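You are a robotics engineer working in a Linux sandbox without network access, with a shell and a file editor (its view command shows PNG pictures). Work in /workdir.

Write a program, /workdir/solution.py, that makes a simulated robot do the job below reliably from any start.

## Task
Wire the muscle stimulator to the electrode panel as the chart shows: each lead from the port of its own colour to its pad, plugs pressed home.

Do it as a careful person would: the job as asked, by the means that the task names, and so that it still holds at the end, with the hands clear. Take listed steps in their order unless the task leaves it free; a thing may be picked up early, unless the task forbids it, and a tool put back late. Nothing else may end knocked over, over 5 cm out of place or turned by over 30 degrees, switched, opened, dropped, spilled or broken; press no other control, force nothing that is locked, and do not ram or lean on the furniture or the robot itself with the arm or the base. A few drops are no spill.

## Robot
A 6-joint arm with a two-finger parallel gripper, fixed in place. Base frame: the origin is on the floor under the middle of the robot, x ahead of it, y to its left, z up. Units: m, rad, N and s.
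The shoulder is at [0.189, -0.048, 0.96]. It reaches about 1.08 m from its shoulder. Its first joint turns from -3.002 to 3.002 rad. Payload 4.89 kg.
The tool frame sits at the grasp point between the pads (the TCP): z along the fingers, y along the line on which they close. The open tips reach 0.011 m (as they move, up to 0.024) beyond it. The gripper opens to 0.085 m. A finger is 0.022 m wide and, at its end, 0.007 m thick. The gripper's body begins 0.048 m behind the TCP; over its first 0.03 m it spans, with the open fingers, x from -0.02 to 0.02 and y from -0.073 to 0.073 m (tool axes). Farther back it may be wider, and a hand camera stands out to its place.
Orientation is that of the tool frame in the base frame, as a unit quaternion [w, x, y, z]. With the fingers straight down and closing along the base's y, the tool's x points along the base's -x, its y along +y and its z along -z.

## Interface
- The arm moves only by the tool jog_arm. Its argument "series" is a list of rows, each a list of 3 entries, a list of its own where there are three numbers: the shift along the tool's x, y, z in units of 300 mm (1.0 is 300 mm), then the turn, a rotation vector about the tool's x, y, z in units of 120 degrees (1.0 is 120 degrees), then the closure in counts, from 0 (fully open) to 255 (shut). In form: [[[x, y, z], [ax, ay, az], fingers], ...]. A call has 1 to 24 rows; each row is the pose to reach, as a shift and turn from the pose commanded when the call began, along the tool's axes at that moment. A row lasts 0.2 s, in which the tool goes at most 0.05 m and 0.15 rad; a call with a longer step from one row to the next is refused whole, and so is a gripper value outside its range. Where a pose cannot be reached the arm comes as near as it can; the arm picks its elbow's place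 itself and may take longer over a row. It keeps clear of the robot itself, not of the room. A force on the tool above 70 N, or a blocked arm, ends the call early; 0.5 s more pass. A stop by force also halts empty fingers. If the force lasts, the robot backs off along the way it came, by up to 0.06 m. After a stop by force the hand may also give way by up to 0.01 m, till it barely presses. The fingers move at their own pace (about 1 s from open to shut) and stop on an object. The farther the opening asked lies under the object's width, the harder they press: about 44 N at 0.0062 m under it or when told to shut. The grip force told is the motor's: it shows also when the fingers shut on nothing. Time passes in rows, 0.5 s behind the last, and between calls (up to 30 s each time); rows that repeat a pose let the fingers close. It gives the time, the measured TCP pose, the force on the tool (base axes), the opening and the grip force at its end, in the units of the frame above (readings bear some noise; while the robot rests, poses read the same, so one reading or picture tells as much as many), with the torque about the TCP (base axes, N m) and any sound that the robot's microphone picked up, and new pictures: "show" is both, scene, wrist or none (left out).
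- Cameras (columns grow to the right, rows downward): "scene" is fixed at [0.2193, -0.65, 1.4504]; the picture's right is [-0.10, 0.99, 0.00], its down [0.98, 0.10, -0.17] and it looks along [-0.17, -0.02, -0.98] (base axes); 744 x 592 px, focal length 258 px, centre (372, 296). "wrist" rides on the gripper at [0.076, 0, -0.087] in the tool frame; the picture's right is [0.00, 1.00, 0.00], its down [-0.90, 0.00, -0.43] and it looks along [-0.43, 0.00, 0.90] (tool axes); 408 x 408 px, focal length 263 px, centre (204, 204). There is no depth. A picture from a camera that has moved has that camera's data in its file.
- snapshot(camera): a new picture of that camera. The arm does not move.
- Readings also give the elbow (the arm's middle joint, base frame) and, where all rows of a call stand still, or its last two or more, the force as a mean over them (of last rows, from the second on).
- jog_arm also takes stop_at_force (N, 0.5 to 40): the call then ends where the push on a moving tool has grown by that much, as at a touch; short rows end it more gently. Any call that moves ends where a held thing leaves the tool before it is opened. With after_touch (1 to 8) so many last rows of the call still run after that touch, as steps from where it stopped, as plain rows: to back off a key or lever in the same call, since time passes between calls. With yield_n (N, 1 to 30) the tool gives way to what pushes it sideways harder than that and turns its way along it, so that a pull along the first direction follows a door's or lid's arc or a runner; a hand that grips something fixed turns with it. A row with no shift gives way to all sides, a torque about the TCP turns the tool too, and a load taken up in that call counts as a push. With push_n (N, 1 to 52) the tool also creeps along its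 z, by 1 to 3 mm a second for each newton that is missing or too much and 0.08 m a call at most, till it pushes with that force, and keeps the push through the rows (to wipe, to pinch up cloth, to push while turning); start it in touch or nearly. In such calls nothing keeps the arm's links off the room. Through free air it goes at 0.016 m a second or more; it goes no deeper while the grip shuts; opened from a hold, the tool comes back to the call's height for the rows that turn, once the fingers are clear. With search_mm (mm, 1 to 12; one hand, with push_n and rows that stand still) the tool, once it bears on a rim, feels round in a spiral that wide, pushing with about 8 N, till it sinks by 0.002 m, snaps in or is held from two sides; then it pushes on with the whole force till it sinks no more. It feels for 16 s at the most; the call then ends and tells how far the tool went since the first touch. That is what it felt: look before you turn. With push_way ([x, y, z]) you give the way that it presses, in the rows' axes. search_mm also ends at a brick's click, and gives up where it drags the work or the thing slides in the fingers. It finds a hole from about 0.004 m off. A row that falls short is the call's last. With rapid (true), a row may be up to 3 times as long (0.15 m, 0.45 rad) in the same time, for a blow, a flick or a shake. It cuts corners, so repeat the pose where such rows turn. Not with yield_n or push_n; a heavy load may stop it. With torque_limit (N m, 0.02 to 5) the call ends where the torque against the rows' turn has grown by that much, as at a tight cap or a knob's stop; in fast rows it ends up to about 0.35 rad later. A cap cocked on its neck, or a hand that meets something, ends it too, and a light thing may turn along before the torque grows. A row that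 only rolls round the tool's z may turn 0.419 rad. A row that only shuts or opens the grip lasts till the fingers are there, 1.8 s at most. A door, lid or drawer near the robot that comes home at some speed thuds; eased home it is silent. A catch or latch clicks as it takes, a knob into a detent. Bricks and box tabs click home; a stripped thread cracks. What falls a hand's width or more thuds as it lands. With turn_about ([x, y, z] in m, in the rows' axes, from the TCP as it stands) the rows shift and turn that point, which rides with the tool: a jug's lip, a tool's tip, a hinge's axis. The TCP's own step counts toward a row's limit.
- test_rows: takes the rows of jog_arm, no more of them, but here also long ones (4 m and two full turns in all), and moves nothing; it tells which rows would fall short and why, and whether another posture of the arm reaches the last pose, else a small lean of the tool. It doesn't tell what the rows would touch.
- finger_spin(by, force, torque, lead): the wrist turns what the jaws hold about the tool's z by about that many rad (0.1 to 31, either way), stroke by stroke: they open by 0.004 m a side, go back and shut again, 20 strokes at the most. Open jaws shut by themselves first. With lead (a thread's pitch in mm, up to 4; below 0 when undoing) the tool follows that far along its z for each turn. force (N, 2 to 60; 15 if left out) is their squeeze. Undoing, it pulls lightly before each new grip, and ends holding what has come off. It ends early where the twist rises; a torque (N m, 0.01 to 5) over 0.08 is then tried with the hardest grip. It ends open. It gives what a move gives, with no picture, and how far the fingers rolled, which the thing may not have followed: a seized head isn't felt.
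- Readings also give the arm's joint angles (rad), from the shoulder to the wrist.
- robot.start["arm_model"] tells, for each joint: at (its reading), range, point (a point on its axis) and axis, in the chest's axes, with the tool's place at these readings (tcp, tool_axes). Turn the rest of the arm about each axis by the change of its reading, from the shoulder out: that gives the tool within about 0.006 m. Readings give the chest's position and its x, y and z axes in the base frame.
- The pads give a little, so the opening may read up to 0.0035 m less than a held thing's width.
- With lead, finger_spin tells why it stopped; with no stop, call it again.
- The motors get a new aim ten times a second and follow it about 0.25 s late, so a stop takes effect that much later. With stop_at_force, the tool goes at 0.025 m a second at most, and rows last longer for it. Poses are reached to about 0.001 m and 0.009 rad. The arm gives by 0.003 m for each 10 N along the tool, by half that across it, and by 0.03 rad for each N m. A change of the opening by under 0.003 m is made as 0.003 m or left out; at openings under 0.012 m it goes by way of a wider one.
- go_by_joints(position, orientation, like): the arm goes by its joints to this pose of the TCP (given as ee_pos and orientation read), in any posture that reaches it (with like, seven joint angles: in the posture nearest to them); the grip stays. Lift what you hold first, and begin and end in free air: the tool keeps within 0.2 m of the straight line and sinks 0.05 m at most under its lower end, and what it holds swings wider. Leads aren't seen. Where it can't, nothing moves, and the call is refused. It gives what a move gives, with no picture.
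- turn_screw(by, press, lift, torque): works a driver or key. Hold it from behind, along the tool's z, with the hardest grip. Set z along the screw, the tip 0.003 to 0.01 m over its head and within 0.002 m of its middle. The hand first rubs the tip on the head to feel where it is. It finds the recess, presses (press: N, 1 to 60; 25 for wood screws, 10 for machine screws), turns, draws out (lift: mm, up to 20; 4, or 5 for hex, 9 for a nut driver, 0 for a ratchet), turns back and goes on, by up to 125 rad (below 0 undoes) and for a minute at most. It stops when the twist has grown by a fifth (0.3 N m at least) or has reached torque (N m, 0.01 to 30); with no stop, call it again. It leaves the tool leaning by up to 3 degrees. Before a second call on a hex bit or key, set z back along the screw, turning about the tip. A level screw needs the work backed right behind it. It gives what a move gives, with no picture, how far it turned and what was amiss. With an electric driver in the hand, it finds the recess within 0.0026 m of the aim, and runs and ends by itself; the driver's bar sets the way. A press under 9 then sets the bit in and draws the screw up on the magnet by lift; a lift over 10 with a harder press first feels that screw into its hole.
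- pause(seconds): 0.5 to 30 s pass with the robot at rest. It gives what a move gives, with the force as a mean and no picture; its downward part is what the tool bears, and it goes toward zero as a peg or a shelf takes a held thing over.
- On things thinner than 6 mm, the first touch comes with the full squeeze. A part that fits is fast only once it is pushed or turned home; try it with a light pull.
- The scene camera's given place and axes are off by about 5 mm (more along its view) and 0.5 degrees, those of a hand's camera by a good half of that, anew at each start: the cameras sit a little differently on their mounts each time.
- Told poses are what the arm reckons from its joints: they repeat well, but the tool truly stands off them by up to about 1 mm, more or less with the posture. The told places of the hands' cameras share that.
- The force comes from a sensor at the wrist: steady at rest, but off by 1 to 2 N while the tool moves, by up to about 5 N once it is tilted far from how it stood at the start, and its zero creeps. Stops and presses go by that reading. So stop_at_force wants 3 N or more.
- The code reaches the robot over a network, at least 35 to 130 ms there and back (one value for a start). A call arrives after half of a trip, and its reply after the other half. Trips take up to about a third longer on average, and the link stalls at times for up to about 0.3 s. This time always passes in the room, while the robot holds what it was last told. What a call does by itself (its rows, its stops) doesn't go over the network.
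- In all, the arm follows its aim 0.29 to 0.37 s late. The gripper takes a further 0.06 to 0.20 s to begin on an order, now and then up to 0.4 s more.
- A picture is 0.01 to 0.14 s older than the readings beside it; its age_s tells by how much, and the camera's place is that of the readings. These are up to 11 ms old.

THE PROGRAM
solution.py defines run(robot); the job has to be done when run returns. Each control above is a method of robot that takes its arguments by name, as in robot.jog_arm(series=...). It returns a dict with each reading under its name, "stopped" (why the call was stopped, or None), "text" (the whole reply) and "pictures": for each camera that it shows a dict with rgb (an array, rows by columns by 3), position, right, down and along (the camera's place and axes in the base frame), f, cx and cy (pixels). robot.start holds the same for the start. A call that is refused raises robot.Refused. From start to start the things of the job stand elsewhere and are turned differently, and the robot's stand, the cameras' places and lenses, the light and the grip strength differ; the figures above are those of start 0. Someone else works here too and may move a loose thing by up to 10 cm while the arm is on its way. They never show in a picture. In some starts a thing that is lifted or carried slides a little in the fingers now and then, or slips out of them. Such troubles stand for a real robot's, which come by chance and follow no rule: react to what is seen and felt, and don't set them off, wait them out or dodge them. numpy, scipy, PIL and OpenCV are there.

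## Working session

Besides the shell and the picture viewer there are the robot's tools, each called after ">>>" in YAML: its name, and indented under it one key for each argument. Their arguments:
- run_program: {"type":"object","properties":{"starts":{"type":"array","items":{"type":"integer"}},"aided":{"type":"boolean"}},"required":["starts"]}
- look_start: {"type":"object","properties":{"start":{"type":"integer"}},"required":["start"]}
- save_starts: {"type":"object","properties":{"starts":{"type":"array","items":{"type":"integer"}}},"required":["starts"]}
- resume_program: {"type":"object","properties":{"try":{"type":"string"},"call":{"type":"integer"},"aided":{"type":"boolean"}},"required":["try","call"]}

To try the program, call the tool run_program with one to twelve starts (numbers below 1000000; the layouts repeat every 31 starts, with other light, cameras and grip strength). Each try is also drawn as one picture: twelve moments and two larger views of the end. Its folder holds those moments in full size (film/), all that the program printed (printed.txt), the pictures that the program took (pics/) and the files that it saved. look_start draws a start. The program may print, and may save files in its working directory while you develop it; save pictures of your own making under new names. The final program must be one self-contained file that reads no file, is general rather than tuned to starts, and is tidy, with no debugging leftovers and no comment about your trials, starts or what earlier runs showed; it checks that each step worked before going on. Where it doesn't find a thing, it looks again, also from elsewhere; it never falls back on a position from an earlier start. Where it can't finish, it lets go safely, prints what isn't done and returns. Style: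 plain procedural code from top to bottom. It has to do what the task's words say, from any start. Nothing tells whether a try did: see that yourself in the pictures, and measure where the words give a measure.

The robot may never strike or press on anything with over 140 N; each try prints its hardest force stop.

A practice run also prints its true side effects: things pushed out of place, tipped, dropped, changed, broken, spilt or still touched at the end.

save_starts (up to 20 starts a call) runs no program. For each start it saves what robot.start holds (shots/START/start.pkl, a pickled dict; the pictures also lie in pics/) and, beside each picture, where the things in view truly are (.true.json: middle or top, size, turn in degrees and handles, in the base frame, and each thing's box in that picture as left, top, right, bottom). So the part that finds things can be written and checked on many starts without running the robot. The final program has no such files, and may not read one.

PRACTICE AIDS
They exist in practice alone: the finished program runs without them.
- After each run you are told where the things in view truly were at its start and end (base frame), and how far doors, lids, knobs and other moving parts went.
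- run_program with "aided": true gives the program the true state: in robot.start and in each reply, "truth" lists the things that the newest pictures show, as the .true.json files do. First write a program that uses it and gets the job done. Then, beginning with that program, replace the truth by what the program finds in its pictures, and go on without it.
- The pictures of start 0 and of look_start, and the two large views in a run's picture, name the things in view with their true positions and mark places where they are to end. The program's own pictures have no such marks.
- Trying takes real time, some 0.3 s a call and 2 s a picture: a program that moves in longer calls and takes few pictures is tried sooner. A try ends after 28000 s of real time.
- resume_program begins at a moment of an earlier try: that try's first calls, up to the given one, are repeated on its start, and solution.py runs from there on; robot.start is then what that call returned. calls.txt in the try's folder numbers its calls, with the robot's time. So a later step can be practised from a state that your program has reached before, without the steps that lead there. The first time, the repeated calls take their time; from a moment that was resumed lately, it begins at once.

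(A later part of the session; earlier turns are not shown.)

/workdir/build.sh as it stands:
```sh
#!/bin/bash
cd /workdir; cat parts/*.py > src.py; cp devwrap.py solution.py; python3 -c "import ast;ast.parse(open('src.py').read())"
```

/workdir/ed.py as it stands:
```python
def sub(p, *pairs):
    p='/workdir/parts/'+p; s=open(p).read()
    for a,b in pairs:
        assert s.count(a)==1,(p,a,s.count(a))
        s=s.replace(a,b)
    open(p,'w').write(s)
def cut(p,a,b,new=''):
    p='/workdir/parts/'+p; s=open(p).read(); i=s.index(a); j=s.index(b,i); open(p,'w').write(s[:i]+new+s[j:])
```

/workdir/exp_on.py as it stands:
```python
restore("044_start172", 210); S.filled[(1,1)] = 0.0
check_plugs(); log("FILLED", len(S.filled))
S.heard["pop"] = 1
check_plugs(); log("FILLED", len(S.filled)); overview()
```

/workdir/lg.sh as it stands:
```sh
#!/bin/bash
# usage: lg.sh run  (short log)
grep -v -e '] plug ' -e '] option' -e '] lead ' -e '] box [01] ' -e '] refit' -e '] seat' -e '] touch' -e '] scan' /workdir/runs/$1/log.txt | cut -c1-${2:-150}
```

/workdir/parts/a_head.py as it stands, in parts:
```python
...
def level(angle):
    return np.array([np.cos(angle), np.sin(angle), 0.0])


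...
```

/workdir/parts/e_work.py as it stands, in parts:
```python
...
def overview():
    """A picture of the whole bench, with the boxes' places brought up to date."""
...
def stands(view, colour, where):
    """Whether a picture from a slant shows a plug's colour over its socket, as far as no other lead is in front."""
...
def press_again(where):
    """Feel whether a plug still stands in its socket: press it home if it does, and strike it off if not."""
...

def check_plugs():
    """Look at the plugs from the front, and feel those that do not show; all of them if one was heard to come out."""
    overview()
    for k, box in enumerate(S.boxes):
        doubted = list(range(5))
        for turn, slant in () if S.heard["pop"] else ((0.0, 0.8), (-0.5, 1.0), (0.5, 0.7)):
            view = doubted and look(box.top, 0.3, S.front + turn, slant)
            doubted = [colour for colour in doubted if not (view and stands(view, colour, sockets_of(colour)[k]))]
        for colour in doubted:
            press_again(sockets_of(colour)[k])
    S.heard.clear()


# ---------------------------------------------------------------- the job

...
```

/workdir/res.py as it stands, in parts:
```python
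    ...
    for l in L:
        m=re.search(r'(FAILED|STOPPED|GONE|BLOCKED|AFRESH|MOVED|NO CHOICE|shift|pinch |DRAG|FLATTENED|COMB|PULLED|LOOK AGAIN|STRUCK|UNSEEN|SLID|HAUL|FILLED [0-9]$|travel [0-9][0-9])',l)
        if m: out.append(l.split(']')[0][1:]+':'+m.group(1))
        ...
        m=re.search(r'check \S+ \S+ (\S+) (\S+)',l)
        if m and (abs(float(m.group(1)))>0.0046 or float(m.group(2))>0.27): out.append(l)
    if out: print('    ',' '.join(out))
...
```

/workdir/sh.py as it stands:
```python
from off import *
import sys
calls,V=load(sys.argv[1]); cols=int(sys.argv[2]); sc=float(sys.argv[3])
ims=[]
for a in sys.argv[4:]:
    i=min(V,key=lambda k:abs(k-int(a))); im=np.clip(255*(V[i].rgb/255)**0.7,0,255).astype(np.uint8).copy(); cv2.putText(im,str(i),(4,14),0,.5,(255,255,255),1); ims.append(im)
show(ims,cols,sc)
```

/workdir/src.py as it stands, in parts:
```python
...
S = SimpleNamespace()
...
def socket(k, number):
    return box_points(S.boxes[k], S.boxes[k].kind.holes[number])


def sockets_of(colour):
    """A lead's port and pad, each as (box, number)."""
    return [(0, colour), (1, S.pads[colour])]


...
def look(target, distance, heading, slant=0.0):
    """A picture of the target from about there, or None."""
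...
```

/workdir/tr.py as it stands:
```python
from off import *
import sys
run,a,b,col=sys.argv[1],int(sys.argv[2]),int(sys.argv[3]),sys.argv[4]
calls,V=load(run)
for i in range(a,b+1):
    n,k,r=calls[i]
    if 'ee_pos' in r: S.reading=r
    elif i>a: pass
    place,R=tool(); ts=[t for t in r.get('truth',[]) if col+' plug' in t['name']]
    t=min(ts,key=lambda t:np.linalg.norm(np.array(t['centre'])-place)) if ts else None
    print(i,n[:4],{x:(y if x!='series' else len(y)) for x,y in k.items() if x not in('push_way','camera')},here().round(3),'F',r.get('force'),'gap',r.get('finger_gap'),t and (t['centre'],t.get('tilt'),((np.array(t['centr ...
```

```bash
cd /workdir && ./lg.sh 045_start172 150 | grep -v -E "\] (gap|collar|means)" | head -70; python3 res.py 045; python3 tr.py 045_start172 0 12 orange | cut -c1-210
```

```text
[5] check (0, 0) 0.61 0.39
[5] check (0, 1) 0.64 0.36
[5] check (0, 2) 0.64 0.36
[5] check (0, 3) 0.65 0.35
[5] check (0, 4) 0.83 0.14
[7] check (1, 3) 0.42 0.27
[7] check (1, 2) 0.17 0.5
[7] check (1, 0) 0.79 0.21
[7] check (1, 4) 0.77 0.23
[7] check (1, 1) 0.0 0.88
[9] check (1, 2) 0.45 0.48
[9] check (1, 1) 0.2 0.62
[11] check (1, 1) 0.0 1.0
[12] AGAIN (1, 1) 1.2 0.7
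[18] home -0.0069 [0.8, -1.8, -0.4] 0.0093
[20] FILLED 9
[24] AGAIN (0, 0) -0.0 0.7
[32] loaded 0.0 [-5.7, 2.5, 29.9] 0.0072
[33] home 0.0002 [-1.6, 0.3, 6.2] 0.0072
[36] AGAIN (0, 1) -0.0 3.8
[44] loaded -0.0001 [-4.9, 1.5, 30.0] 0.0075
[45] home 0.0001 [-0.8, -1.7, 6.5] 0.0075
[48] AGAIN (0, 2) -0.0 4.9
[56] loaded 0.0001 [-4.2, 2.9, 30.7] 0.0075
[57] home 0.0004 [-1.6, 0.3, 5.7] 0.0075
[60] AGAIN (0, 3) -0.0 4.0
[68] loaded 0.0004 [-4.1, 2.5, 30.9] 0.0072
[69] home 0.0007 [-0.2, -0.9, 6.2] 0.0072
[72] AGAIN (0, 4) -0.0 6.5
[80] loaded 0.0027 [-4.3, 1.3, 30.7] 0.0072
[81] home 0.003 [0.0, -2.2, 5.7] 0.0072
[84] COMB -1 0.0038 [0.6, -2.5, 4.1]
[90] loaded 0.0008 [-3.6, -0.9, 30.9] 0.0075
[91] home 0.001 [-0.3, -2.4, 4.7] 0.0075
[94] AGAIN (1, 3) -0.0 0.0
[102] loaded 0.0008 [-3.4, 0.1, 30.2] 0.0075
[103] home 0.001 [-0.1, -2.1, 6.0] 0.0075
[106] AGAIN (1, 2) -0.0 2.5
[114] loaded -0.0001 [-2.7, 0.0, 30.9] 0.0075
[115] home 0.0004 [0.1, -1.9, 6.4] 0.0075
[118] AGAIN (1, 0) -0.0 13.7
[118] travel 4.8 3
[126] loaded 0.0002 [-4.1, -0.6, 30.5] 0.0075
[127] home 0.0004 [-0.6, -2.5, 5.6] 0.0075
[130] AGAIN (1, 4) -0.0 0.0
[138] loaded 0.0005 [-0.7, 0.6, 30.7] 0.0075
[139] home 0.0005 [-0.4, -0.5, 7.0] 0.0075
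[141] Traceback (most recent call last):
  File "solution.py", line 32, in run
    src.robot = p; exec(open('/workdir/exp_on.py').read(), vars(src))
                   ~~~~^^^^^^^^^^^^^^^^^^^^^^^^^^^^^^^^^^^^^^^^^^^^^^
  File "<string>", line 4, in <module>
  File "/workdir/runs/045_start172/src_used.py", line 1625, in check_plugs
    press_again(sockets_of(colour)[k])
    ~~~~~~~~~~~^^^^^^^^^^^^^^^^^^^^^^^
  File "/workdir/runs/045_start172/src_used.py", line 1604, in press_again
    hole, out = socket(*where), S.filled.pop(where)
                                ~~~~~~~~~~~~^^^^^^^
KeyError: (1, 1)

[141] real time 780 cpu 4
045_start172 [141] real time 780 cpu 4 | grip [] | run-ups [] | extra probes 0 | home -6.9..3.0
     [5] check (0, 0) 0.61 0.39 [5] check (0, 1) 0.64 0.36 [5] check (0, 2) 0.64 0.36 [5] check (0, 3) 0.65 0.35 [5] check (0, 4) 0.83 0.14 [7] check (1, 3) 0.42 0.27 [7] check (1, 2) 0.17 0.5 [7] check (1, 0) 0.79 0.21 [7] check (1, 4) 0.77 0.23 [7] check (1, 1) 0.0 0.88 [9] check (1, 2) 0.45 0.48 [9] check (1, 1) 0.2 0.62 [11] check (1, 1) 0.0 1.0 20:FILLED 9 84:COMB KeyError: (1, 1)
0 star {} [ 0.223 -0.582  0.838  2.722 -0.879] F [0.9, -2.5, -0.2] gap 0.0219 ([0.594, -0.6, 0.799], 0, array([-190.,  134.,  292.])) [] 
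1 jog_ {'series': 1} [ 0.223 -0.582  0.838  2.722 -0.879] F [0.9, -2.4, -0.4] gap 0.0852 ([0.594, -0.6, 0.799], 0, array([-190.,  134.,  293.])) [] 
2 jog_ {'series': 15} [ 0.548 -0.558  1.156  1.522  0.221] F [0.9, 0.0, 0.2] gap 0.0852 ([0.594, -0.6, 0.799], 0, array([-117.,   50.,  339.])) [] 
3 snap {} [ 0.548 -0.558  1.156  1.522  0.221] F None gap None ([0.594, -0.6, 0.799], 0, array([-117.,   50.,  339.])) [] 
4 jog_ {'series': 8} [ 0.688 -0.513  0.961  1.517 -0.571] F [0.8, -1.0, 1.9] gap 0.0852 ([0.594, -0.6, 0.799], 0, array([ 10., -89., 186.])) [] 
5 snap {} [ 0.688 -0.513  0.961  1.517 -0.571] F None gap None ([0.594, -0.6, 0.799], 0, array([ 10., -89., 186.])) [] 
6 jog_ {'series': 8} [ 0.414 -0.486  0.948  1.518 -0.575] F [1.1, -1.8, 1.3] gap 0.0852 ([0.594, -0.6, 0.799], 0, array([ -6., 185., 182.])) [] 
7 snap {} [ 0.414 -0.486  0.948  1.518 -0.575] F None gap None ([0.272, -0.593, 0.763], 26, array([   5., -137.,  217.])) [] 
8 jog_ {'series': 6} [ 0.481 -0.473  0.924  1.022 -0.774] F [1.0, -2.4, 1.9] gap 0.0852 ([0.594, -0.6, 0.799], 0, array([ 53., 162., 124.])) [] 
9 snap {} [ 0.481 -0.473  0.924  1.022 -0.774] F None gap None ([0.594, -0.6, 0.799], 0, array([ 53., 162., 124.])) [] 
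10 jog_ {'series': 10} [ 0.371 -0.512  0.958  2.017 -0.479] F [0.7, -1.5, 0.9] gap 0.0852 ([0.272, -0.593, 0.763], 26, array([  63., -125.,  186.])) [] 
11 snap {} [ 0.371 -0.512  0.958  2.017 -0.479] F None gap None ([0.272, -0.593, 0.763], 26, array([  63., -125.,  186.])) [] 
12 jog_ {'series': 1} [ 0.371 -0.512  0.958  2.017 -0.479] F [0.9, -1.6, 1.2] gap 0.0225 ([0.272, -0.593, 0.763], 26, array([  63., -125.,  186.])) [] 
```

```bash
cd /workdir && python3 tr.py 044_start172 226 248 orange | cut -c1-230; python3 sh.py 045_start172 3 1 7 9 11
```

```text
226 jog_ {'series': 1} [ 0.43  -0.472  0.772  2.452  0.458] F [1.3, -0.3, 0.2] gap 0.0135 ([0.424, -0.467, 0.75], 75, array([-3., -0., 24.])) [] 
227 jog_ {'series': 4} [ 0.431 -0.471  0.832  2.453  0.461] F [1.7, -0.9, -0.7] gap 0.0135 ([0.424, -0.466, 0.81], 75, array([-2., -0., 24.])) [] 
228 jog_ {'series': 20} [ 0.289 -0.61   0.857  2.717 -0.877] F [0.5, -1.8, -0.9] gap 0.0135 ([0.308, -0.619, 0.844], 1, array([-3., -1., 24.])) [] 
229 jog_ {'series': 2} [ 0.305 -0.617  0.855  2.715 -0.877] F [0.5, -1.4, -1.2] gap 0.0135 ([0.323, -0.626, 0.842], 1, array([-3., -0., 24.])) [] 
230 snap {} [ 0.305 -0.617  0.855  2.715 -0.877] F None gap None ([0.323, -0.626, 0.842], 1, array([-3., -0., 24.])) [] 
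231 jog_ {'series': 4} [ 0.304 -0.616  0.813  2.726 -0.87 ] F [1.1, -1.7, -1.0] gap 0.0135 ([0.323, -0.625, 0.8], 1, array([-4., -0., 24.])) [] 
232 jog_ {'series': 3} [ 0.304 -0.617  0.81   2.717 -0.874] F [0.7, -2.4, -0.9] gap 0.0135 ([0.323, -0.626, 0.798], 1, array([-4., -0., 24.])) [] 
233 jog_ {'series': 8, 'push_n': 14.0} [ 0.304 -0.617  0.803  2.721 -0.885] F [0.4, 1.7, 13.3] gap 0.0135 ([0.323, -0.625, 0.79], 0, array([-3.,  0., 24.])) [] 
234 jog_ {'series': 4, 'push_n': 26} [ 0.304 -0.616  0.799  2.725 -0.895] F [2.3, 0.6, 25.7] gap 0.0135 ([0.323, -0.625, 0.786], 0, array([-3., -0., 24.])) ['heard: snap'] 
235 jog_ {'series': 4, 'push_n': 2} [ 0.305 -0.617  0.799  2.72  -0.876] F [0.9, -2.3, 2.3] gap 0.0135 ([0.323, -0.625, 0.786], 1, array([-3., -0., 24.])) [] 
236 jog_ {'series': 1} [ 0.305 -0.617  0.798  2.72  -0.876] F [1.0, -3.0, 0.1] gap 0.0225 ([0.323, -0.625, 0.786], 1, array([-3., -0., 23.])) [] 
237 jog_ {'series': 3} [ 0.314 -0.621  0.832  2.722 -0.87 ] F [0.8, -2.8, -1.0] gap 0.0225 ([0.323, -0.625, 0.786], 1, array([28., -0., 37.])) [] 
238 jog_ {'series': 1} [ 0.314 -0.621  0.832  2.722 -0.87 ] F [1.4, -2.8, -1.2] gap 0.0087 ([0.323, -0.625, 0.786], 1, array([28., -0., 37.])) [] 
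239 jog_ {'series': 2, 'stop_at_force': 5} [ 0.314 -0.62   0.823  2.721 -0.873] F [0.8, -1.3, 0.7] gap 0.0093 ([0.323, -0.625, 0.786], 0, array([22., -0., 32.])) [] stopped in row 2: the force on the tool changed by
240 jog_ {'series': 1} [ 0.314 -0.62   0.824  2.721 -0.873] F [0.4, -1.6, 0.5] gap 0.0081 ([0.323, -0.625, 0.786], 1, array([22., -0., 32.])) [] 
241 jog_ {'series': 4, 'push_n': 32} [ 0.313 -0.62   0.823  2.726 -0.896] F [3.0, 1.6, 31.9] gap 0.0081 ([0.323, -0.625, 0.786], 0, array([22.,  0., 32.])) [] 
242 jog_ {'series': 4, 'push_n': 6} [ 0.314 -0.621  0.823  2.721 -0.88 ] F [1.2, -2.2, 6.5] gap 0.0081 ([0.323, -0.625, 0.786], 0, array([22.,  0., 32.])) [] 
243 jog_ {'series': 1} [ 0.313 -0.621  0.823  2.721 -0.88 ] F [0.9, -2.4, -0.2] gap 0.0216 ([0.323, -0.625, 0.786], 0, array([22.,  0., 32.])) [] 
244 jog_ {'series': 7} [ 0.223 -0.58   0.841  2.72  -0.874] F [0.8, -2.5, -0.7] gap 0.0216 ([0.323, -0.625, 0.786], 0, array([-28.,  -1., 119.])) [] 
245 jog_ {'series': 1} [ 0.223 -0.58   0.841  2.72  -0.874] F [0.9, -2.0, -0.8] gap 0.0852 ([0.323, -0.625, 0.786], 0, array([-28.,  -1., 119.])) [] 
246 jog_ {'series': 15} [ 0.548 -0.558  1.156  1.519  0.224] F [1.3, -0.4, 0.2] gap 0.0852 ([0.595, -0.6, 0.799], 0, array([-117.,   51.,  339.])) [] 
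247 snap {} [ 0.548 -0.558  1.156  1.519  0.224] F None gap None ([0.595, -0.6, 0.799], 0, array([-117.,   51.,  339.])) [] 
248 jog_ {'series': 8} [ 0.688 -0.512  0.962  1.523 -0.569] F [0.3, -2.1, 1.6] gap 0.0852 ([0.595, -0.6, 0.799], 0, array([ 10., -89., 187.])) [] 
```

View /workdir/v/a.png

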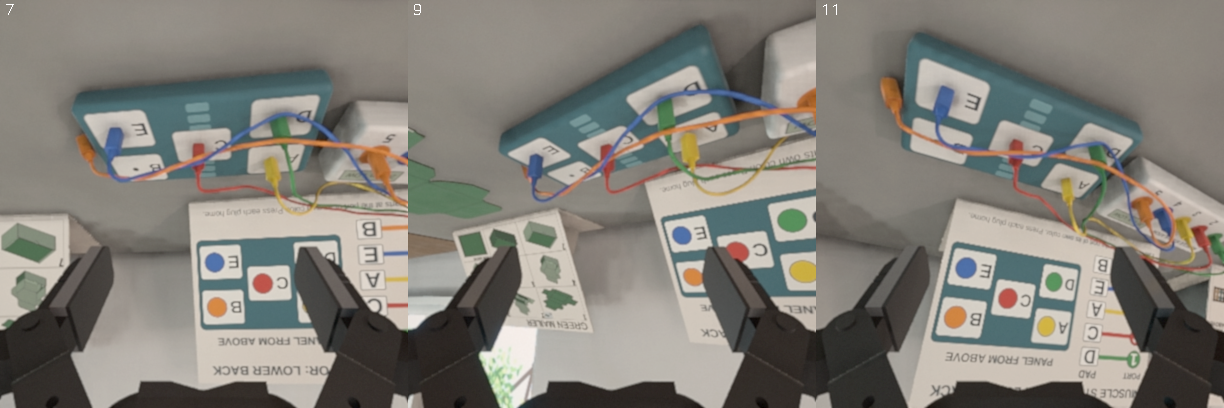

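```bash
cd /workdir && python3 - <<'E'
from ed import *
cut('e_work.py','def check_plugs():','# ---------------------------------------------------------------- the job','''def brushed(where):
    """Whether a later plug went in close behind this one, so that the hand had to pass over it."""
    order = list(S.filled)
    offsets = [socket(*where) - socket(*later) for later in order[order.index(where) + 1:]]
    return any(offset @ level(S.front) > 0.03 and np.linalg.norm(offset) < 0.075 for offset in offsets)


def check_plugs():
    """Look at the plugs, and feel those that do not show or were brushed; all of them if one was heard to come out."""
    overview()
    doubted = [where for where in S.filled if S.heard["pop"] or brushed(where)]
    for k, box in enumerate(S.boxes):
        unseen = [colour for colour in range(5) if sockets_of(colour)[k] not in doubted]
        for turn, slant in ((0.0, 0.8), (-0.5, 1.0), (0.5, 0.7)):
            view = unseen and look(box.top, 0.3, S.front + turn, slant)
            unseen = [colour for colour in unseen if not (view and stands(view, colour, sockets_of(colour)[k]))]
        doubted += [sockets_of(colour)[k] for colour in unseen]
    S.heard.clear()
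    for where in sorted(doubted, key=lambda where: socket(*where) @ level(S.front)):
        press_again(where)


''')
s=open('res.py').read()
s=s.replace("|UNSEEN|","|UNSEEN|FOULED|AGAIN \\(|").replace("""if m and (abs(float(m.group(1)))>0.0046 or float(m.group(2))>0.27): out.append(l)""","""if m and float(m.group(1))<0.1+0.25*float(m.group(2)): out.append(l)""")
open('res.py','w').write(s)
E
rm exp_on.py; ./build.sh
```

```text
(no output)
```

>>> run_program:
  starts: [203,160,164,147,139,140,143,144,145,149,150,151]
  aided: true

```text
start 203: the program ran to its end; ended at 755 s after 455 calls; force stops 0; side effects: none; picture: runs/046_start203/film.png
truly, at the start (base frame, m): blue lead middle [0.633, -0.366, 0.744]; blue plug middle [0.855, -0.422, 0.747], turned 111.0 degrees; blue plug middle [0.413, -0.337, 0.747], turned 130.0 degrees; yellow lead middle [0.616, -0.367, 0.744]; yellow plug middle [0.846, -0.379, 0.747], turned -91.0 degrees; yellow plug middle [0.386, -0.373, 0.747], turned 112.0 degrees; green lead middle [0.533, -0.392, 0.744]; green plug middle [0.765, -0.388, 0.747], turned -175.0 degrees; green plug middle [0.302, -0.391, 0.747], turned 177.0 degrees; orange lead middle [0.615, -0.377, 0.744]; orange plug middle [0.841, -0.331, 0.747], turned 122.0 degrees; orange plug middle [0.389, -0.428, 0.747], turned -81.0 degrees; red lead middle [0.521, -0.445, 0.743]; red plug middle [0.752, -0.457, 0.747], turned 171.0 degrees; red plug middle [0.289, -0.432, 0.747], turned -169.0 degrees
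truly, at the end (base frame, m): blue lead middle [0.498, -0.574, 0.818]; blue plug middle [0.638, -0.605, 0.8], turned -94.0 degrees; blue plug middle [0.321, -0.564, 0.787], turned 177.0 degrees; yellow lead middle [0.541, -0.583, 0.812]; yellow plug middle [0.682, -0.609, 0.799], turned -93.0 degrees; yellow plug middle [0.487, -0.617, 0.786], turned 133.0 degrees; green lead middle [0.611, -0.638, 0.819]; green plug middle [0.769, -0.619, 0.799], turned -93.0 degrees; green plug middle [0.484, -0.555, 0.786], turned -2.0 degrees; orange lead middle [0.466, -0.585, 0.803]; orange plug middle [0.594, -0.6, 0.799], turned -105.0 degrees; orange plug middle [0.323, -0.626, 0.787], turned 179.0 degrees; red lead middle [0.559, -0.646, 0.813]; red plug middle [0.726, -0.614, 0.799], turned -94.0 degrees; red plug middle [0.403, -0.59, 0.786], turned 87.0 degrees; muscle stimulator middle [0.681, -0.617, 0.762], turned 174.0 degrees

start 160: the program ran to its end; ended at 654 s after 404 calls; force stops 0; side effects: none; picture: runs/046_start160/film.png
truly, at the start (base frame, m): blue lead middle [0.682, -0.367, 0.744]; blue plug middle [0.909, -0.412, 0.747], turned -172.0 degrees; blue plug middle [0.455, -0.324, 0.747], turned 149.0 degrees; yellow lead middle [0.535, -0.38, 0.744]; yellow plug middle [0.766, -0.373, 0.747], turned -162.0 degrees; yellow plug middle [0.304, -0.371, 0.747], turned 105.0 degrees; green lead middle [0.677, -0.371, 0.743]; green plug middle [0.905, -0.331, 0.747], turned -165.0 degrees; green plug middle [0.45, -0.409, 0.747], turned -162.0 degrees; orange lead middle [0.608, -0.417, 0.743]; orange plug middle [0.839, -0.41, 0.747], turned 30.0 degrees; orange plug middle [0.376, -0.427, 0.747], turned 23.0 degrees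; red lead middle [0.643, -0.458, 0.743]; red plug middle [0.874, -0.451, 0.747], turned 174.0 degrees; red plug middle [0.411, -0.466, 0.747], turned 166.0 degrees
truly, at the end (base frame, m): blue lead middle [0.526, -0.594, 0.856]; blue plug middle [0.7, -0.581, 0.799], turned -96.0 degrees; blue plug middle [0.373, -0.535, 0.787], turned 85.0 degrees; yellow lead middle [0.609, -0.582, 0.805]; yellow plug middle [0.743, -0.588, 0.799], turned -96.0 degrees; yellow plug middle [0.535, -0.602, 0.786], turned 17.0 degrees; green lead middle [0.666, -0.582, 0.839]; green plug middle [0.83, -0.603, 0.799], turned -96.0 degrees; green plug middle [0.537, -0.54, 0.786], turned 84.0 degrees; orange lead middle [0.511, -0.638, 0.856]; orange plug middle [0.656, -0.574, 0.799], turned -95.0 degrees; orange plug middle [0.371, -0.597, 0.786], turned 84.0 degrees; red lead middle [0.611, -0.619, 0.853]; red plug middle [0.786, -0.596, 0.799], turned -96.0 degrees; red plug middle [0.454, -0.568, 0.786], turned 72.0 degrees; back electrode panel middle [0.459, -0.568, 0.756], turned 178.0 degrees

start 164: the program ran to its end; ended at 723 s after 418 calls; force stops 0; side effects: none; picture: runs/046_start164/film.png
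truly, at the start (base frame, m): blue lead middle [0.567, -0.355, 0.743]; blue plug middle [0.799, -0.363, 0.747], turned -160.0 degrees; blue plug middle [0.336, -0.347, 0.747], turned 157.0 degrees; yellow lead middle [0.43, -0.376, 0.743]; yellow plug middle [0.662, -0.379, 0.747], turned 159.0 degrees; yellow plug middle [0.199, -0.372, 0.747], turned 177.0 degrees; green lead middle [0.594, -0.437, 0.743]; green plug middle [0.822, -0.41, 0.747], turned -145.0 degrees; green plug middle [0.367, -0.455, 0.747], turned -118.0 degrees; orange lead middle [0.51, -0.452, 0.744]; orange plug middle [0.735, -0.432, 0.747], turned 121.0 degrees; orange plug middle [0.28, -0.445, 0.747], turned -143.0 degrees; red lead middle [0.5, -0.475, 0.743]; red plug middle [0.732, -0.475, 0.747], turned 149.0 degrees; red plug middle [0.268, -0.475, 0.747], turned 157.0 degrees; muscle stimulator middle [0.639, -0.555, 0.762], turned -175.0 degrees
truly, at the end (base frame, m): blue lead middle [0.43, -0.584, 0.858]; blue plug middle [0.594, -0.551, 0.799], turned -88.0 degrees; blue plug middle [0.28, -0.537, 0.786], turned 91.0 degrees; yellow lead middle [0.519, -0.609, 0.812]; yellow plug middle [0.638, -0.547, 0.799], turned -90.0 degrees; yellow plug middle [0.438, -0.612, 0.786], turned 102.0 degrees; green lead middle [0.579, -0.601, 0.853]; green plug middle [0.725, -0.54, 0.799], turned -88.0 degrees; green plug middle [0.443, -0.55, 0.786], turned 91.0 degrees; orange lead middle [0.419, -0.634, 0.851]; orange plug middle [0.55, -0.555, 0.799], turned -88.0 degrees; orange plug middle [0.274, -0.599, 0.786], turned 92.0 degrees; red lead middle [0.517, -0.601, 0.854]; red plug middle [0.682, -0.544, 0.799], turned -88.0 degrees; red plug middle [0.359, -0.575, 0.786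], turned 82.0 degrees; muscle stimulator middle [0.639, -0.555, 0.762], turned -175.0 degrees

start 147: the program ran to its end; ended at 694 s after 417 calls; force stops 0; side effects: none; picture: runs/046_start147/film.png
truly, at the start (base frame, m): blue lead middle [0.649, -0.287, 0.743]; blue plug middle [0.879, -0.312, 0.747], turned -158.0 degrees; blue plug middle [0.418, -0.262, 0.747], turned 148.0 degrees; yellow lead middle [0.66, -0.334, 0.743]; yellow plug middle [0.891, -0.352, 0.747], turned 31.0 degrees; yellow plug middle [0.428, -0.315, 0.747], turned 2.0 degrees; green lead middle [0.541, -0.334, 0.744]; green plug middle [0.758, -0.272, 0.747], turned 170.0 degrees; green plug middle [0.311, -0.343, 0.747], turned 71.0 degrees; orange lead middle [0.534, -0.388, 0.743]; orange plug middle [0.766, -0.381, 0.747], turned 162.0 degrees; orange plug middle [0.303, -0.394, 0.747], turned 180.0 degrees; red lead middle [0.601, -0.424, 0.743]; red plug middle [0.833, -0.436, 0.747], turned 169.0 degrees; red plug middle [0.37, -0.411, 0.747], turned 161.0 degrees
truly, at the end (base frame, m): blue lead middle [0.489, -0.529, 0.823]; blue plug middle [0.649, -0.577, 0.799], turned -83.0 degrees; blue plug middle [0.318, -0.523, 0.786], turned 87.0 degrees; yellow lead middle [0.569, -0.554, 0.831]; yellow plug middle [0.69, -0.561, 0.799], turned -93.0 degrees; yellow plug middle [0.49, -0.554, 0.786], turned 145.0 degrees; green lead middle [0.615, -0.566, 0.851]; green plug middle [0.772, -0.529, 0.799], turned -82.0 degrees; green plug middle [0.479, -0.494, 0.786], turned 97.0 degrees; orange lead middle [0.459, -0.642, 0.857]; orange plug middle [0.608, -0.593, 0.799], turned -81.0 degrees; orange plug middle [0.329, -0.584, 0.786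], turned 97.0 degrees; red lead middle [0.563, -0.577, 0.816]; red plug middle [0.731, -0.545, 0.799], turned -81.0 degrees; red plug middle [0.404, -0.538, 0.786], turned 99.0 degrees; back electrode panel middle [0.409, -0.537, 0.756], turned -169.0 degrees
truly, parts that move: green mailer left inner wall turns from 90 (shut) to 0 (open) degrees: 0 at the start, 0 to 0 on the way, 0 at the end

start 139: the program ran to its end; ended at 670 s after 400 calls; force stops 0; side effects: none; picture: runs/046_start139/film.png
truly, at the start (base frame, m): blue lead middle [0.53, -0.33, 0.743]; blue plug middle [0.761, -0.338, 0.747], turned -160.0 degrees; blue plug middle [0.298, -0.322, 0.747], turned 157.0 degrees; yellow lead middle [0.611, -0.362, 0.743]; yellow plug middle [0.843, -0.354, 0.747], turned 162.0 degrees; yellow plug middle [0.38, -0.37, 0.747], turned 180.0 degrees; green lead middle [0.524, -0.396, 0.743]; green plug middle [0.755, -0.408, 0.747], turned -153.0 degrees; green plug middle [0.293, -0.384, 0.747], turned 164.0 degrees; orange lead middle [0.512, -0.438, 0.743]; orange plug middle [0.744, -0.442, 0.747], turned 159.0 degrees; orange plug middle [0.281, -0.433, 0.747], turned 177.0 degrees; red lead middle [0.45, -0.481, 0.743]; red plug middle [0.681, -0.485, 0.747], turned 171.0 degrees; red plug middle [0.218, -0.477, 0.747], turned 163.0 degrees; back electrode panel middle [0.363, -0.595, 0.756], turned -171.0 degrees
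truly, at the end (base frame, m): blue lead middle [0.427, -0.609, 0.861]; blue plug middle [0.594, -0.567, 0.799], turned -83.0 degrees; blue plug middle [0.272, -0.578, 0.786], turned 97.0 degrees; yellow lead middle [0.541, -0.656, 0.857]; yellow plug middle [0.638, -0.562, 0.799], turned -82.0 degrees; yellow plug middle [0.444, -0.613, 0.786], turned 97.0 degrees; green lead middle [0.56, -0.572, 0.84]; green plug middle [0.725, -0.553, 0.799], turned -84.0 degrees; green plug middle [0.434, -0.552, 0.786], turned 97.0 degrees; orange lead middle [0.422, -0.658, 0.863]; orange plug middle [0.55, -0.572, 0.799], turned -83.0 degrees; orange plug middle [0.282, -0.64, 0.786], turned 97.0 degrees; red lead middle [0.517, -0.614, 0.859]; red plug middle [0.682, -0.558, 0.799], turned -83.0 degrees; red plug middle [0.358, -0.596, 0.786], turned 85.0 degrees; muscle stimulator middle [0.639, -0.57, 0.762], turned -174.0 degrees
truly, parts that move: green mailer left inner wall turns from 90 (shut) to 0 (open) degrees: 0 at the start, 0 to 0 on the way, 0 at the end

start 140: the program ran to its end; ended at 702 s after 419 calls; force stops 0; side effects: none; picture: runs/046_start140/film.png
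truly, at the start (base frame, m): blue lead middle [0.342, -0.424, 0.744]; blue plug middle [0.342, -0.193, 0.747], turned -86.0 degrees; blue plug middle [0.312, -0.653, 0.747], turned -144.0 degrees; yellow lead middle [0.398, -0.581, 0.744]; yellow plug middle [0.451, -0.356, 0.747], turned 170.0 degrees; yellow plug middle [0.339, -0.805, 0.747], turned -142.0 degrees; green lead middle [0.332, -0.508, 0.743]; green plug middle [0.336, -0.277, 0.747], turned -65.0 degrees; green plug middle [0.33, -0.74, 0.747], turned -92.0 degrees; orange lead middle [0.373, -0.498, 0.743]; orange plug middle [0.376, -0.266, 0.747], turned -102.0 degrees; orange plug middle [0.371, -0.73, 0.747], turned -88.0 degrees; red lead middle [0.406, -0.541, 0.743]; red plug middle [0.411, -0.313, 0.747], turned -56.0 degrees; red plug middle [0.403, -0.771, 0.747], turned -131.0 degrees; muscle stimulator middle [0.545, -0.357, 0.762], turned -89.0 degrees
truly, at the end (base frame, m): blue lead middle [0.55, -0.573, 0.859]; blue plug middle [0.538, -0.401, 0.799], turned -2.0 degrees; blue plug middle [0.497, -0.73, 0.786], turned 179.0 degrees; yellow lead middle [0.618, -0.473, 0.858]; yellow plug middle [0.537, -0.357, 0.799], turned -1.0 degrees; yellow plug middle [0.566, -0.568, 0.786], turned 178.0 degrees; green lead middle [0.538, -0.438, 0.843]; green plug middle [0.535, -0.269, 0.799], turned -1.0 degrees; green plug middle [0.504, -0.566, 0.786], turned 178.0 degrees; orange lead middle [0.6, -0.593, 0.86]; orange plug middle [0.539, -0.445, 0.799], turned 0.0 degrees; orange plug middle [0.559, -0.732, 0.786], turned 178.0 degrees; red lead middle [0.567, -0.487, 0.857]; red plug middle [0.536, -0.313, 0.799], turned -1.0 degrees; red plug middle [0.531, -0.649, 0.786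], turned 179.0 degrees; wiring chart middle [0.735, -0.426, 0.873], turned -85.0 degrees
truly, parts that move: green mailer left inner wall turns from 90 (shut) to 0 (open) degrees: 0 at the start, 0 to 0 on the way, 0 at the end

start 143: the program ran to its end; ended at 747 s after 440 calls; force stops 0; side effects: none; picture: runs/046_start143/film.png
truly, at the start (base frame, m): blue lead middle [0.526, -0.271, 0.743]; blue plug middle [0.758, -0.28, 0.747], turned -160.0 degrees; blue plug middle [0.295, -0.261, 0.747], turned 156.0 degrees; yellow lead middle [0.455, -0.321, 0.743]; yellow plug middle [0.686, -0.324, 0.747], turned 159.0 degrees; yellow plug middle [0.223, -0.318, 0.747], turned 177.0 degrees; green lead middle [0.596, -0.35, 0.743]; green plug middle [0.827, -0.365, 0.747], turned -154.0 degrees; green plug middle [0.365, -0.334, 0.747], turned 164.0 degrees; orange lead middle [0.476, -0.384, 0.743]; orange plug middle [0.707, -0.391, 0.747], turned 158.0 degrees; orange plug middle [0.244, -0.376, 0.747], turned 176.0 degrees; red lead middle [0.449, -0.416, 0.743]; red plug middle [0.68, -0.421, 0.747], turned 171.0 degrees; red plug middle [0.217, -0.411, 0.747], turned 163.0 degrees; muscle stimulator middle [0.641, -0.567, 0.762], turned -171.0 degrees
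truly, at the end (base frame, m): blue lead middle [0.419, -0.579, 0.857]; blue plug middle [0.596, -0.566, 0.799], turned -85.0 degrees; blue plug middle [0.272, -0.539, 0.786], turned 5.0 degrees; yellow lead middle [0.506, -0.602, 0.832]; yellow plug middle [0.64, -0.559, 0.799], turned -86.0 degrees; yellow plug middle [0.444, -0.573, 0.786], turned 7.0 degrees; green lead middle [0.569, -0.58, 0.853]; green plug middle [0.727, -0.545, 0.799], turned -84.0 degrees; green plug middle [0.434, -0.512, 0.786], turned 95.0 degrees; orange lead middle [0.413, -0.642, 0.859]; orange plug middle [0.553, -0.573, 0.799], turned -84.0 degrees; orange plug middle [0.282, -0.6, 0.786], turned 95.0 degrees; red lead middle [0.514, -0.593, 0.855]; red plug middle [0.683, -0.552, 0.799], turned -85.0 degrees; red plug middle [0.358, -0.556, 0.786], turned 84.0 degrees; muscle stimulator middle [0.641, -0.567, 0.762], turned -171.0 degrees
truly, parts that move: green mailer left inner wall turns from 90 (shut) to 0 (open) degrees: 0 at the start, 0 to 0 on the way, 0 at the end

start 144: the program ran to its end; ended at 817 s after 493 calls; force stops 0; side effects: none; picture: runs/046_start144/film.png
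truly, at the start (base frame, m): blue lead middle [0.644, -0.262, 0.743]; blue plug middle [0.875, -0.262, 0.747], turned -158.0 degrees; blue plug middle [0.412, -0.262, 0.747], turned 159.0 degrees; yellow lead middle [0.532, -0.348, 0.743]; yellow plug middle [0.763, -0.333, 0.747], turned 164.0 degrees; yellow plug middle [0.301, -0.363, 0.747], turned -178.0 degrees; green lead middle [0.531, -0.428, 0.743]; green plug middle [0.763, -0.439, 0.747], turned -149.0 degrees; green plug middle [0.3, -0.418, 0.747], turned 159.0 degrees; orange lead middle [0.628, -0.388, 0.743]; orange plug middle [0.86, -0.387, 0.747], turned 161.0 degrees; orange plug middle [0.396, -0.388, 0.747], turned 177.0 degrees; red lead middle [0.615, -0.416, 0.743]; red plug middle [0.847, -0.416, 0.747], turned 109.0 degrees; red plug middle [0.384, -0.407, 0.747], turned 105.0 degrees; green mailer left inner wall middle [0.214, -0.391, 0.741], turned to 0.0 degrees (shut 90.0, open 0.0)
truly, at the end (base frame, m): blue lead middle [0.529, -0.538, 0.859]; blue plug middle [0.695, -0.51, 0.799], turned -90.0 degrees; blue plug middle [0.382, -0.484, 0.786], turned 90.0 degrees; yellow lead middle [0.634, -0.6, 0.855]; yellow plug middle [0.739, -0.507, 0.799], turned -90.0 degrees; yellow plug middle [0.543, -0.555, 0.786], turned 91.0 degrees; green lead middle [0.679, -0.553, 0.853]; green plug middle [0.826, -0.501, 0.799], turned -89.0 degrees; green plug middle [0.546, -0.492, 0.786], turned 91.0 degrees; orange lead middle [0.516, -0.559, 0.813]; orange plug middle [0.651, -0.513, 0.799], turned -90.0 degrees; orange plug middle [0.379, -0.546, 0.786], turned 92.0 degrees; red lead middle [0.617, -0.554, 0.856]; red plug middle [0.782, -0.504, 0.799], turned -90.0 degrees;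 red plug middle [0.463, -0.519, 0.786], turned 80.0 degrees; muscle stimulator middle [0.739, -0.515, 0.762], turned -176.0 degrees
truly, parts that move: green mailer left inner wall turns from 90 (shut) to 0 (open) degrees: 0 at the start, 0 to 0 on the way, 0 at the end

start 145: the program ran to its end; ended at 661 s after 415 calls; force stops 1, the hardest at 70 N; side effects: none; picture: runs/046_start145/film.png
truly, at the start (base frame, m): blue lead middle [0.28, -0.575, 0.743]; blue plug middle [0.28, -0.344, 0.747], turned -68.0 degrees; blue plug middle [0.28, -0.807, 0.747], turned -111.0 degrees; yellow lead middle [0.314, -0.451, 0.743]; yellow plug middle [0.322, -0.22, 0.747], turned -112.0 degrees; yellow plug middle [0.306, -0.683, 0.747], turned -94.0 degrees; green lead middle [0.355, -0.502, 0.743]; green plug middle [0.354, -0.27, 0.747], turned -60.0 degrees; green plug middle [0.356, -0.733, 0.747], turned -102.0 degrees; orange lead middle [0.426, -0.481, 0.743]; orange plug middle [0.457, -0.254, 0.747], turned -145.0 degrees; orange plug middle [0.395, -0.709, 0.747], turned -108.0 degrees; red lead middle [0.43, -0.499, 0.744]; red plug middle [0.424, -0.268, 0.747], turned -6.0 degrees; red plug middle [0.425, -0.729, 0.747], turned -87.0 degrees; black thumb nut middle [0.415, -0.143, 0.747], turned 90.0 degrees
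truly, at the end (base frame, m): blue lead middle [0.57, -0.571, 0.827]; blue plug middle [0.546, -0.404, 0.799], turned -4.0 degrees; blue plug middle [0.485, -0.717, 0.787], turned 166.0 degrees; yellow lead middle [0.624, -0.468, 0.818]; yellow plug middle [0.547, -0.36, 0.799], turned -4.0 degrees; yellow plug middle [0.556, -0.557, 0.786], turned 176.0 degrees; green lead middle [0.542, -0.434, 0.837]; green plug middle [0.55, -0.272, 0.799], turned -4.0 degrees; green plug middle [0.494, -0.553, 0.786], turned 175.0 degrees; orange lead middle [0.554, -0.593, 0.848]; orange plug middle [0.544, -0.448, 0.799], turned -4.0 degrees; orange plug middle [0.548, -0.72, 0.786], turned -149.0 degrees; red lead middle [0.579, -0.487, 0.849]; red plug middle [0.549, -0.316, 0.799], turned -5.0 degrees; red plug middle [0.521, -0.637, 0.786], turned 164.0 degrees; muscle stimulator middle [0.555, -0.36, 0.762], turned -92.0 degrees
truly, parts that move: green mailer left inner wall turns from 90 (shut) to 0 (open) degrees: 0 at the start, 0 to 0 on the way, 0 at the end

start 149: the program ran to its end; ended at 632 s after 396 calls; force stops 0; side effects: none; picture: runs/046_start149/film.png
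truly, at the start (base frame, m): blue lead middle [0.591, -0.29, 0.743]; blue plug middle [0.822, -0.305, 0.747], turned -162.0 degrees; blue plug middle [0.36, -0.274, 0.747], turned 155.0 degrees; yellow lead middle [0.436, -0.31, 0.743]; yellow plug middle [0.667, -0.304, 0.747], turned 162.0 degrees; yellow plug middle [0.204, -0.316, 0.747], turned 180.0 degrees; green lead middle [0.42, -0.434, 0.743]; green plug middle [0.652, -0.437, 0.747], turned -151.0 degrees; green plug middle [0.188, -0.431, 0.747], turned 167.0 degrees; orange lead middle [0.521, -0.346, 0.743]; orange plug middle [0.752, -0.321, 0.747], turned 166.0 degrees; orange plug middle [0.291, -0.371, 0.747], turned -176.0 degrees; red lead middle [0.518, -0.391, 0.743]; red plug middle [0.749, -0.374, 0.747], turned 176.0 degrees; red plug middle [0.287, -0.408, 0.747], turned 168.0 degrees
truly, at the end (base frame, m): blue lead middle [0.43, -0.542, 0.857]; blue plug middle [0.604, -0.525, 0.799], turned -95.0 degrees; blue plug middle [0.273, -0.494, 0.786], turned 84.0 degrees; yellow lead middle [0.531, -0.612, 0.856]; yellow plug middle [0.647, -0.535, 0.799], turned -96.0 degrees; yellow plug middle [0.437, -0.556, 0.786], turned 95.0 degrees; green lead middle [0.565, -0.567, 0.858]; green plug middle [0.733, -0.555, 0.799], turned -96.0 degrees; green plug middle [0.437, -0.494, 0.786], turned -4.0 degrees; orange lead middle [0.417, -0.586, 0.858]; orange plug middle [0.562, -0.515, 0.799], turned -96.0 degrees; orange plug middle [0.273, -0.556, 0.786], turned 86.0 degrees; red lead middle [0.512, -0.566, 0.856]; red plug middle [0.69, -0.545, 0.799], turned -95.0 degrees; red plug middle [0.355, -0.525, 0.786], turned -4.0 degrees; muscle stimulator middle [0.646, -0.543, 0.762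], turned 167.0 degrees

start 150: the program ran to its end; ended at 854 s after 509 calls; force stops 0; side effects: none; picture: runs/046_start150/film.png
truly, at the start (base frame, m): blue lead middle [0.536, -0.31, 0.744]; blue plug middle [0.766, -0.294, 0.747], turned 94.0 degrees; blue plug middle [0.306, -0.325, 0.747], turned -162.0 degrees; yellow lead middle [0.674, -0.293, 0.743]; yellow plug middle [0.903, -0.264, 0.747], turned 161.0 degrees; yellow plug middle [0.446, -0.328, 0.747], turned -169.0 degrees; green lead middle [0.629, -0.323, 0.748]; green plug middle [0.846, -0.344, 0.748], turned 152.0 degrees; green plug middle [0.406, -0.36, 0.747], turned -109.0 degrees; orange lead middle [0.701, -0.323, 0.744]; orange plug middle [0.931, -0.313, 0.747], turned 116.0 degrees; orange plug middle [0.482, -0.376, 0.747], turned -148.0 degrees; red lead middle [0.621, -0.404, 0.743]; red plug middle [0.853, -0.396, 0.747], turned 174.0 degrees; red plug middle [0.39, -0.412, 0.747], turned 166.0 degrees
truly, at the end (base frame, m): blue lead middle [0.559, -0.513, 0.811]; blue plug middle [0.384, -0.49, 0.786], turned 177.0 degrees; blue plug middle [0.691, -0.522, 0.799], turned 88.0 degrees; yellow lead middle [0.632, -0.617, 0.814]; yellow plug middle [0.735, -0.522, 0.799], turned -94.0 degrees; yellow plug middle [0.53, -0.586, 0.786], turned 87.0 degrees; green lead middle [0.669, -0.52, 0.822]; green plug middle [0.823, -0.521, 0.799], turned -94.0 degrees; green plug middle [0.544, -0.525, 0.786], turned 87.0 degrees; orange lead middle [0.51, -0.512, 0.809]; orange plug middle [0.647, -0.522, 0.799], turned -120.0 degrees; orange plug middle [0.37, -0.55, 0.786], turned 144.0 degrees; red lead middle [0.616, -0.577, 0.843]; red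 plug middle [0.779, -0.522, 0.799], turned -94.0 degrees; red plug middle [0.457, -0.538, 0.786], turned 87.0 degrees; muscle stimulator middle [0.735, -0.53, 0.762], turned -180.0 degrees
truly, parts that move: green mailer left inner wall turns from 90 (shut) to 0 (open) degrees: 0 at the start, 0 to 0 on the way, 0 at the end

start 151: the program ran to its end; ended at 716 s after 432 calls; force stops 0; side effects: none; picture: runs/046_start151/film.png
truly, at the start (base frame, m): blue lead middle [0.643, -0.324, 0.743]; blue plug middle [0.875, -0.315, 0.747], turned -156.0 degrees; blue plug middle [0.411, -0.332, 0.747], turned 161.0 degrees; yellow lead middle [0.607, -0.368, 0.743]; yellow plug middle [0.838, -0.37, 0.747], turned 160.0 degrees; yellow plug middle [0.375, -0.366, 0.747], turned 178.0 degrees; green lead middle [0.522, -0.429, 0.744]; green plug middle [0.753, -0.416, 0.747], turned -133.0 degrees; green plug middle [0.291, -0.433, 0.747], turned -169.0 degrees; orange lead middle [0.629, -0.427, 0.743]; orange plug middle [0.861, -0.429, 0.747], turned 119.0 degrees; orange plug middle [0.398, -0.415, 0.747], turned 2.0 degrees; red lead middle [0.64, -0.486, 0.743]; red plug middle [0.871, -0.503, 0.747], turned 168.0 degrees; red plug middle [0.409, -0.469, 0.747], turned 160.0 degrees; green mailer left inner wall middle [0.214, -0.441, 0.741], turned to 0.0 degrees (shut 90.0, open 0.0)
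truly, at the end (base frame, m): blue lead middle [0.513, -0.603, 0.856]; blue plug middle [0.686, -0.597, 0.799], turned -95.0 degrees; blue plug middle [0.363, -0.538, 0.786], turned 85.0 degrees; yellow lead middle [0.609, -0.669, 0.85]; yellow plug middle [0.73, -0.603, 0.799], turned -95.0 degrees; yellow plug middle [0.527, -0.599, 0.786], turned 86.0 degrees; green lead middle [0.654, -0.622, 0.855]; green plug middle [0.817, -0.615, 0.799], turned -95.0 degrees; green plug middle [0.527, -0.537, 0.786], turned 83.0 degrees; orange lead middle [0.508, -0.648, 0.862]; orange plug middle [0.642, -0.591, 0.799], turned -107.0 degrees; orange plug middle [0.363, -0.6, 0.786], turned 154.0 degrees; red lead middle [0.598, -0.626, 0.852]; red plug middle [0.773, -0.609, 0.799], turned -95.0 degrees; red plug middle [0.445, -0.569, 0.786], turned 73.0 degrees; back electrode panel middle [0.45, -0.568, 0.756], turned -180.0 degrees
truly, parts that move: green mailer left inner wall turns from 90 (shut) to 0 (open) degrees: 0 at the start, 0 to 0 on the way, 0 at the end
```

```bash
cd /workdir; python3 res.py 046 | cut -c1-600; python3 snaps.py 046
```

```text
046_start139 [400] real time 1552 cpu 57 | grip ['27.6'] | run-ups [] | extra probes 0 | home -0.0..0.6
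046_start140 [419] real time 1725 cpu 58 | grip ['43.4'] | run-ups [] | extra probes 7 | home -0.0..0.5
046_start143 [440] real time 1874 cpu 63 | grip ['25.9'] | run-ups ['0.02'] | extra probes 6 | home -0.3..0.6
     39:shift 177:FLATTENED
046_start144 [493] real time 1758 cpu 84 | grip ['28.9'] | run-ups [] | extra probes 0 | home 0.1..0.7
     73:shift 131:shift 188:shift 396:shift
046_start145 [415] real time 1732 cpu 61 | grip ['24.7'] | run-ups [] | extra probes 0 | home -0.1..3.4
     391:AGAIN ( 403:COMB
     [(398, 'stopped in row 1: the force on the tool passed its limit at 70 N (the '), (399, 'stopped in row 4: the held thing left the tool; the commanded pose is ')]
046_start147 [417] real time 1882 cpu 61 | grip ['25.9'] | run-ups ['0.01'] | extra probes 0 | home -0.5..10.0
     393:AGAIN ( 405:COMB
046_start149 [396] real time 1590 cpu 61 | grip ['32.2'] | run-ups [] | extra probes 0 | home 0.1..0.4
046_start150 [509] real time 2185 cpu 74 | grip ['31.0'] | run-ups ['0.015'] | extra probes 0 | home -0.1..0.4
     271:UNSEEN 271:FAILED 301:FLATTENED 305:UNSEEN 305:FAILED 321:shift 358:FLATTENED [492] check (1, 2) 0.2 0.47 495:AGAIN (
046_start151 [432] real time 1748 cpu 66 | grip ['36.2'] | run-ups [] | extra probes 0 | home -0.1..0.4
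     73:shift 418:AGAIN (
046_start160 [404] real time 1679 cpu 58 | grip ['27.8'] | run-ups [] | extra probes 2 | home -0.2..0.7
     154:FOULED
046_start164 [418] real time 1722 cpu 62 | grip ['42.9'] | run-ups ['0.015'] | extra probes 0 | home 0.1..0.4
     249:shift
046_start203 [455] real time 1910 cpu 72 | grip ['41.3'] | run-ups [] | extra probes 0 | home -0.1..0.8
     73:shift 308:shift 441:AGAIN (
046_start145 157 [3, 1, 4] 0.0005 [0] [0.0001, -0.0001, 0.0001] (0.001, 4) 15
046_start203 423 [3, 1, 4] 0.0005 [0] [0.0005, 0.0, 0.0003] (0.001, 3) 3
(True, 0.0, 0) 88
(True, 0.0, 1) 26
(True, 0.0, 2) 1
(True, 0.001, 1) 2
(True, 0.001, 2) 1
(True, 0.001, 3) 2
```

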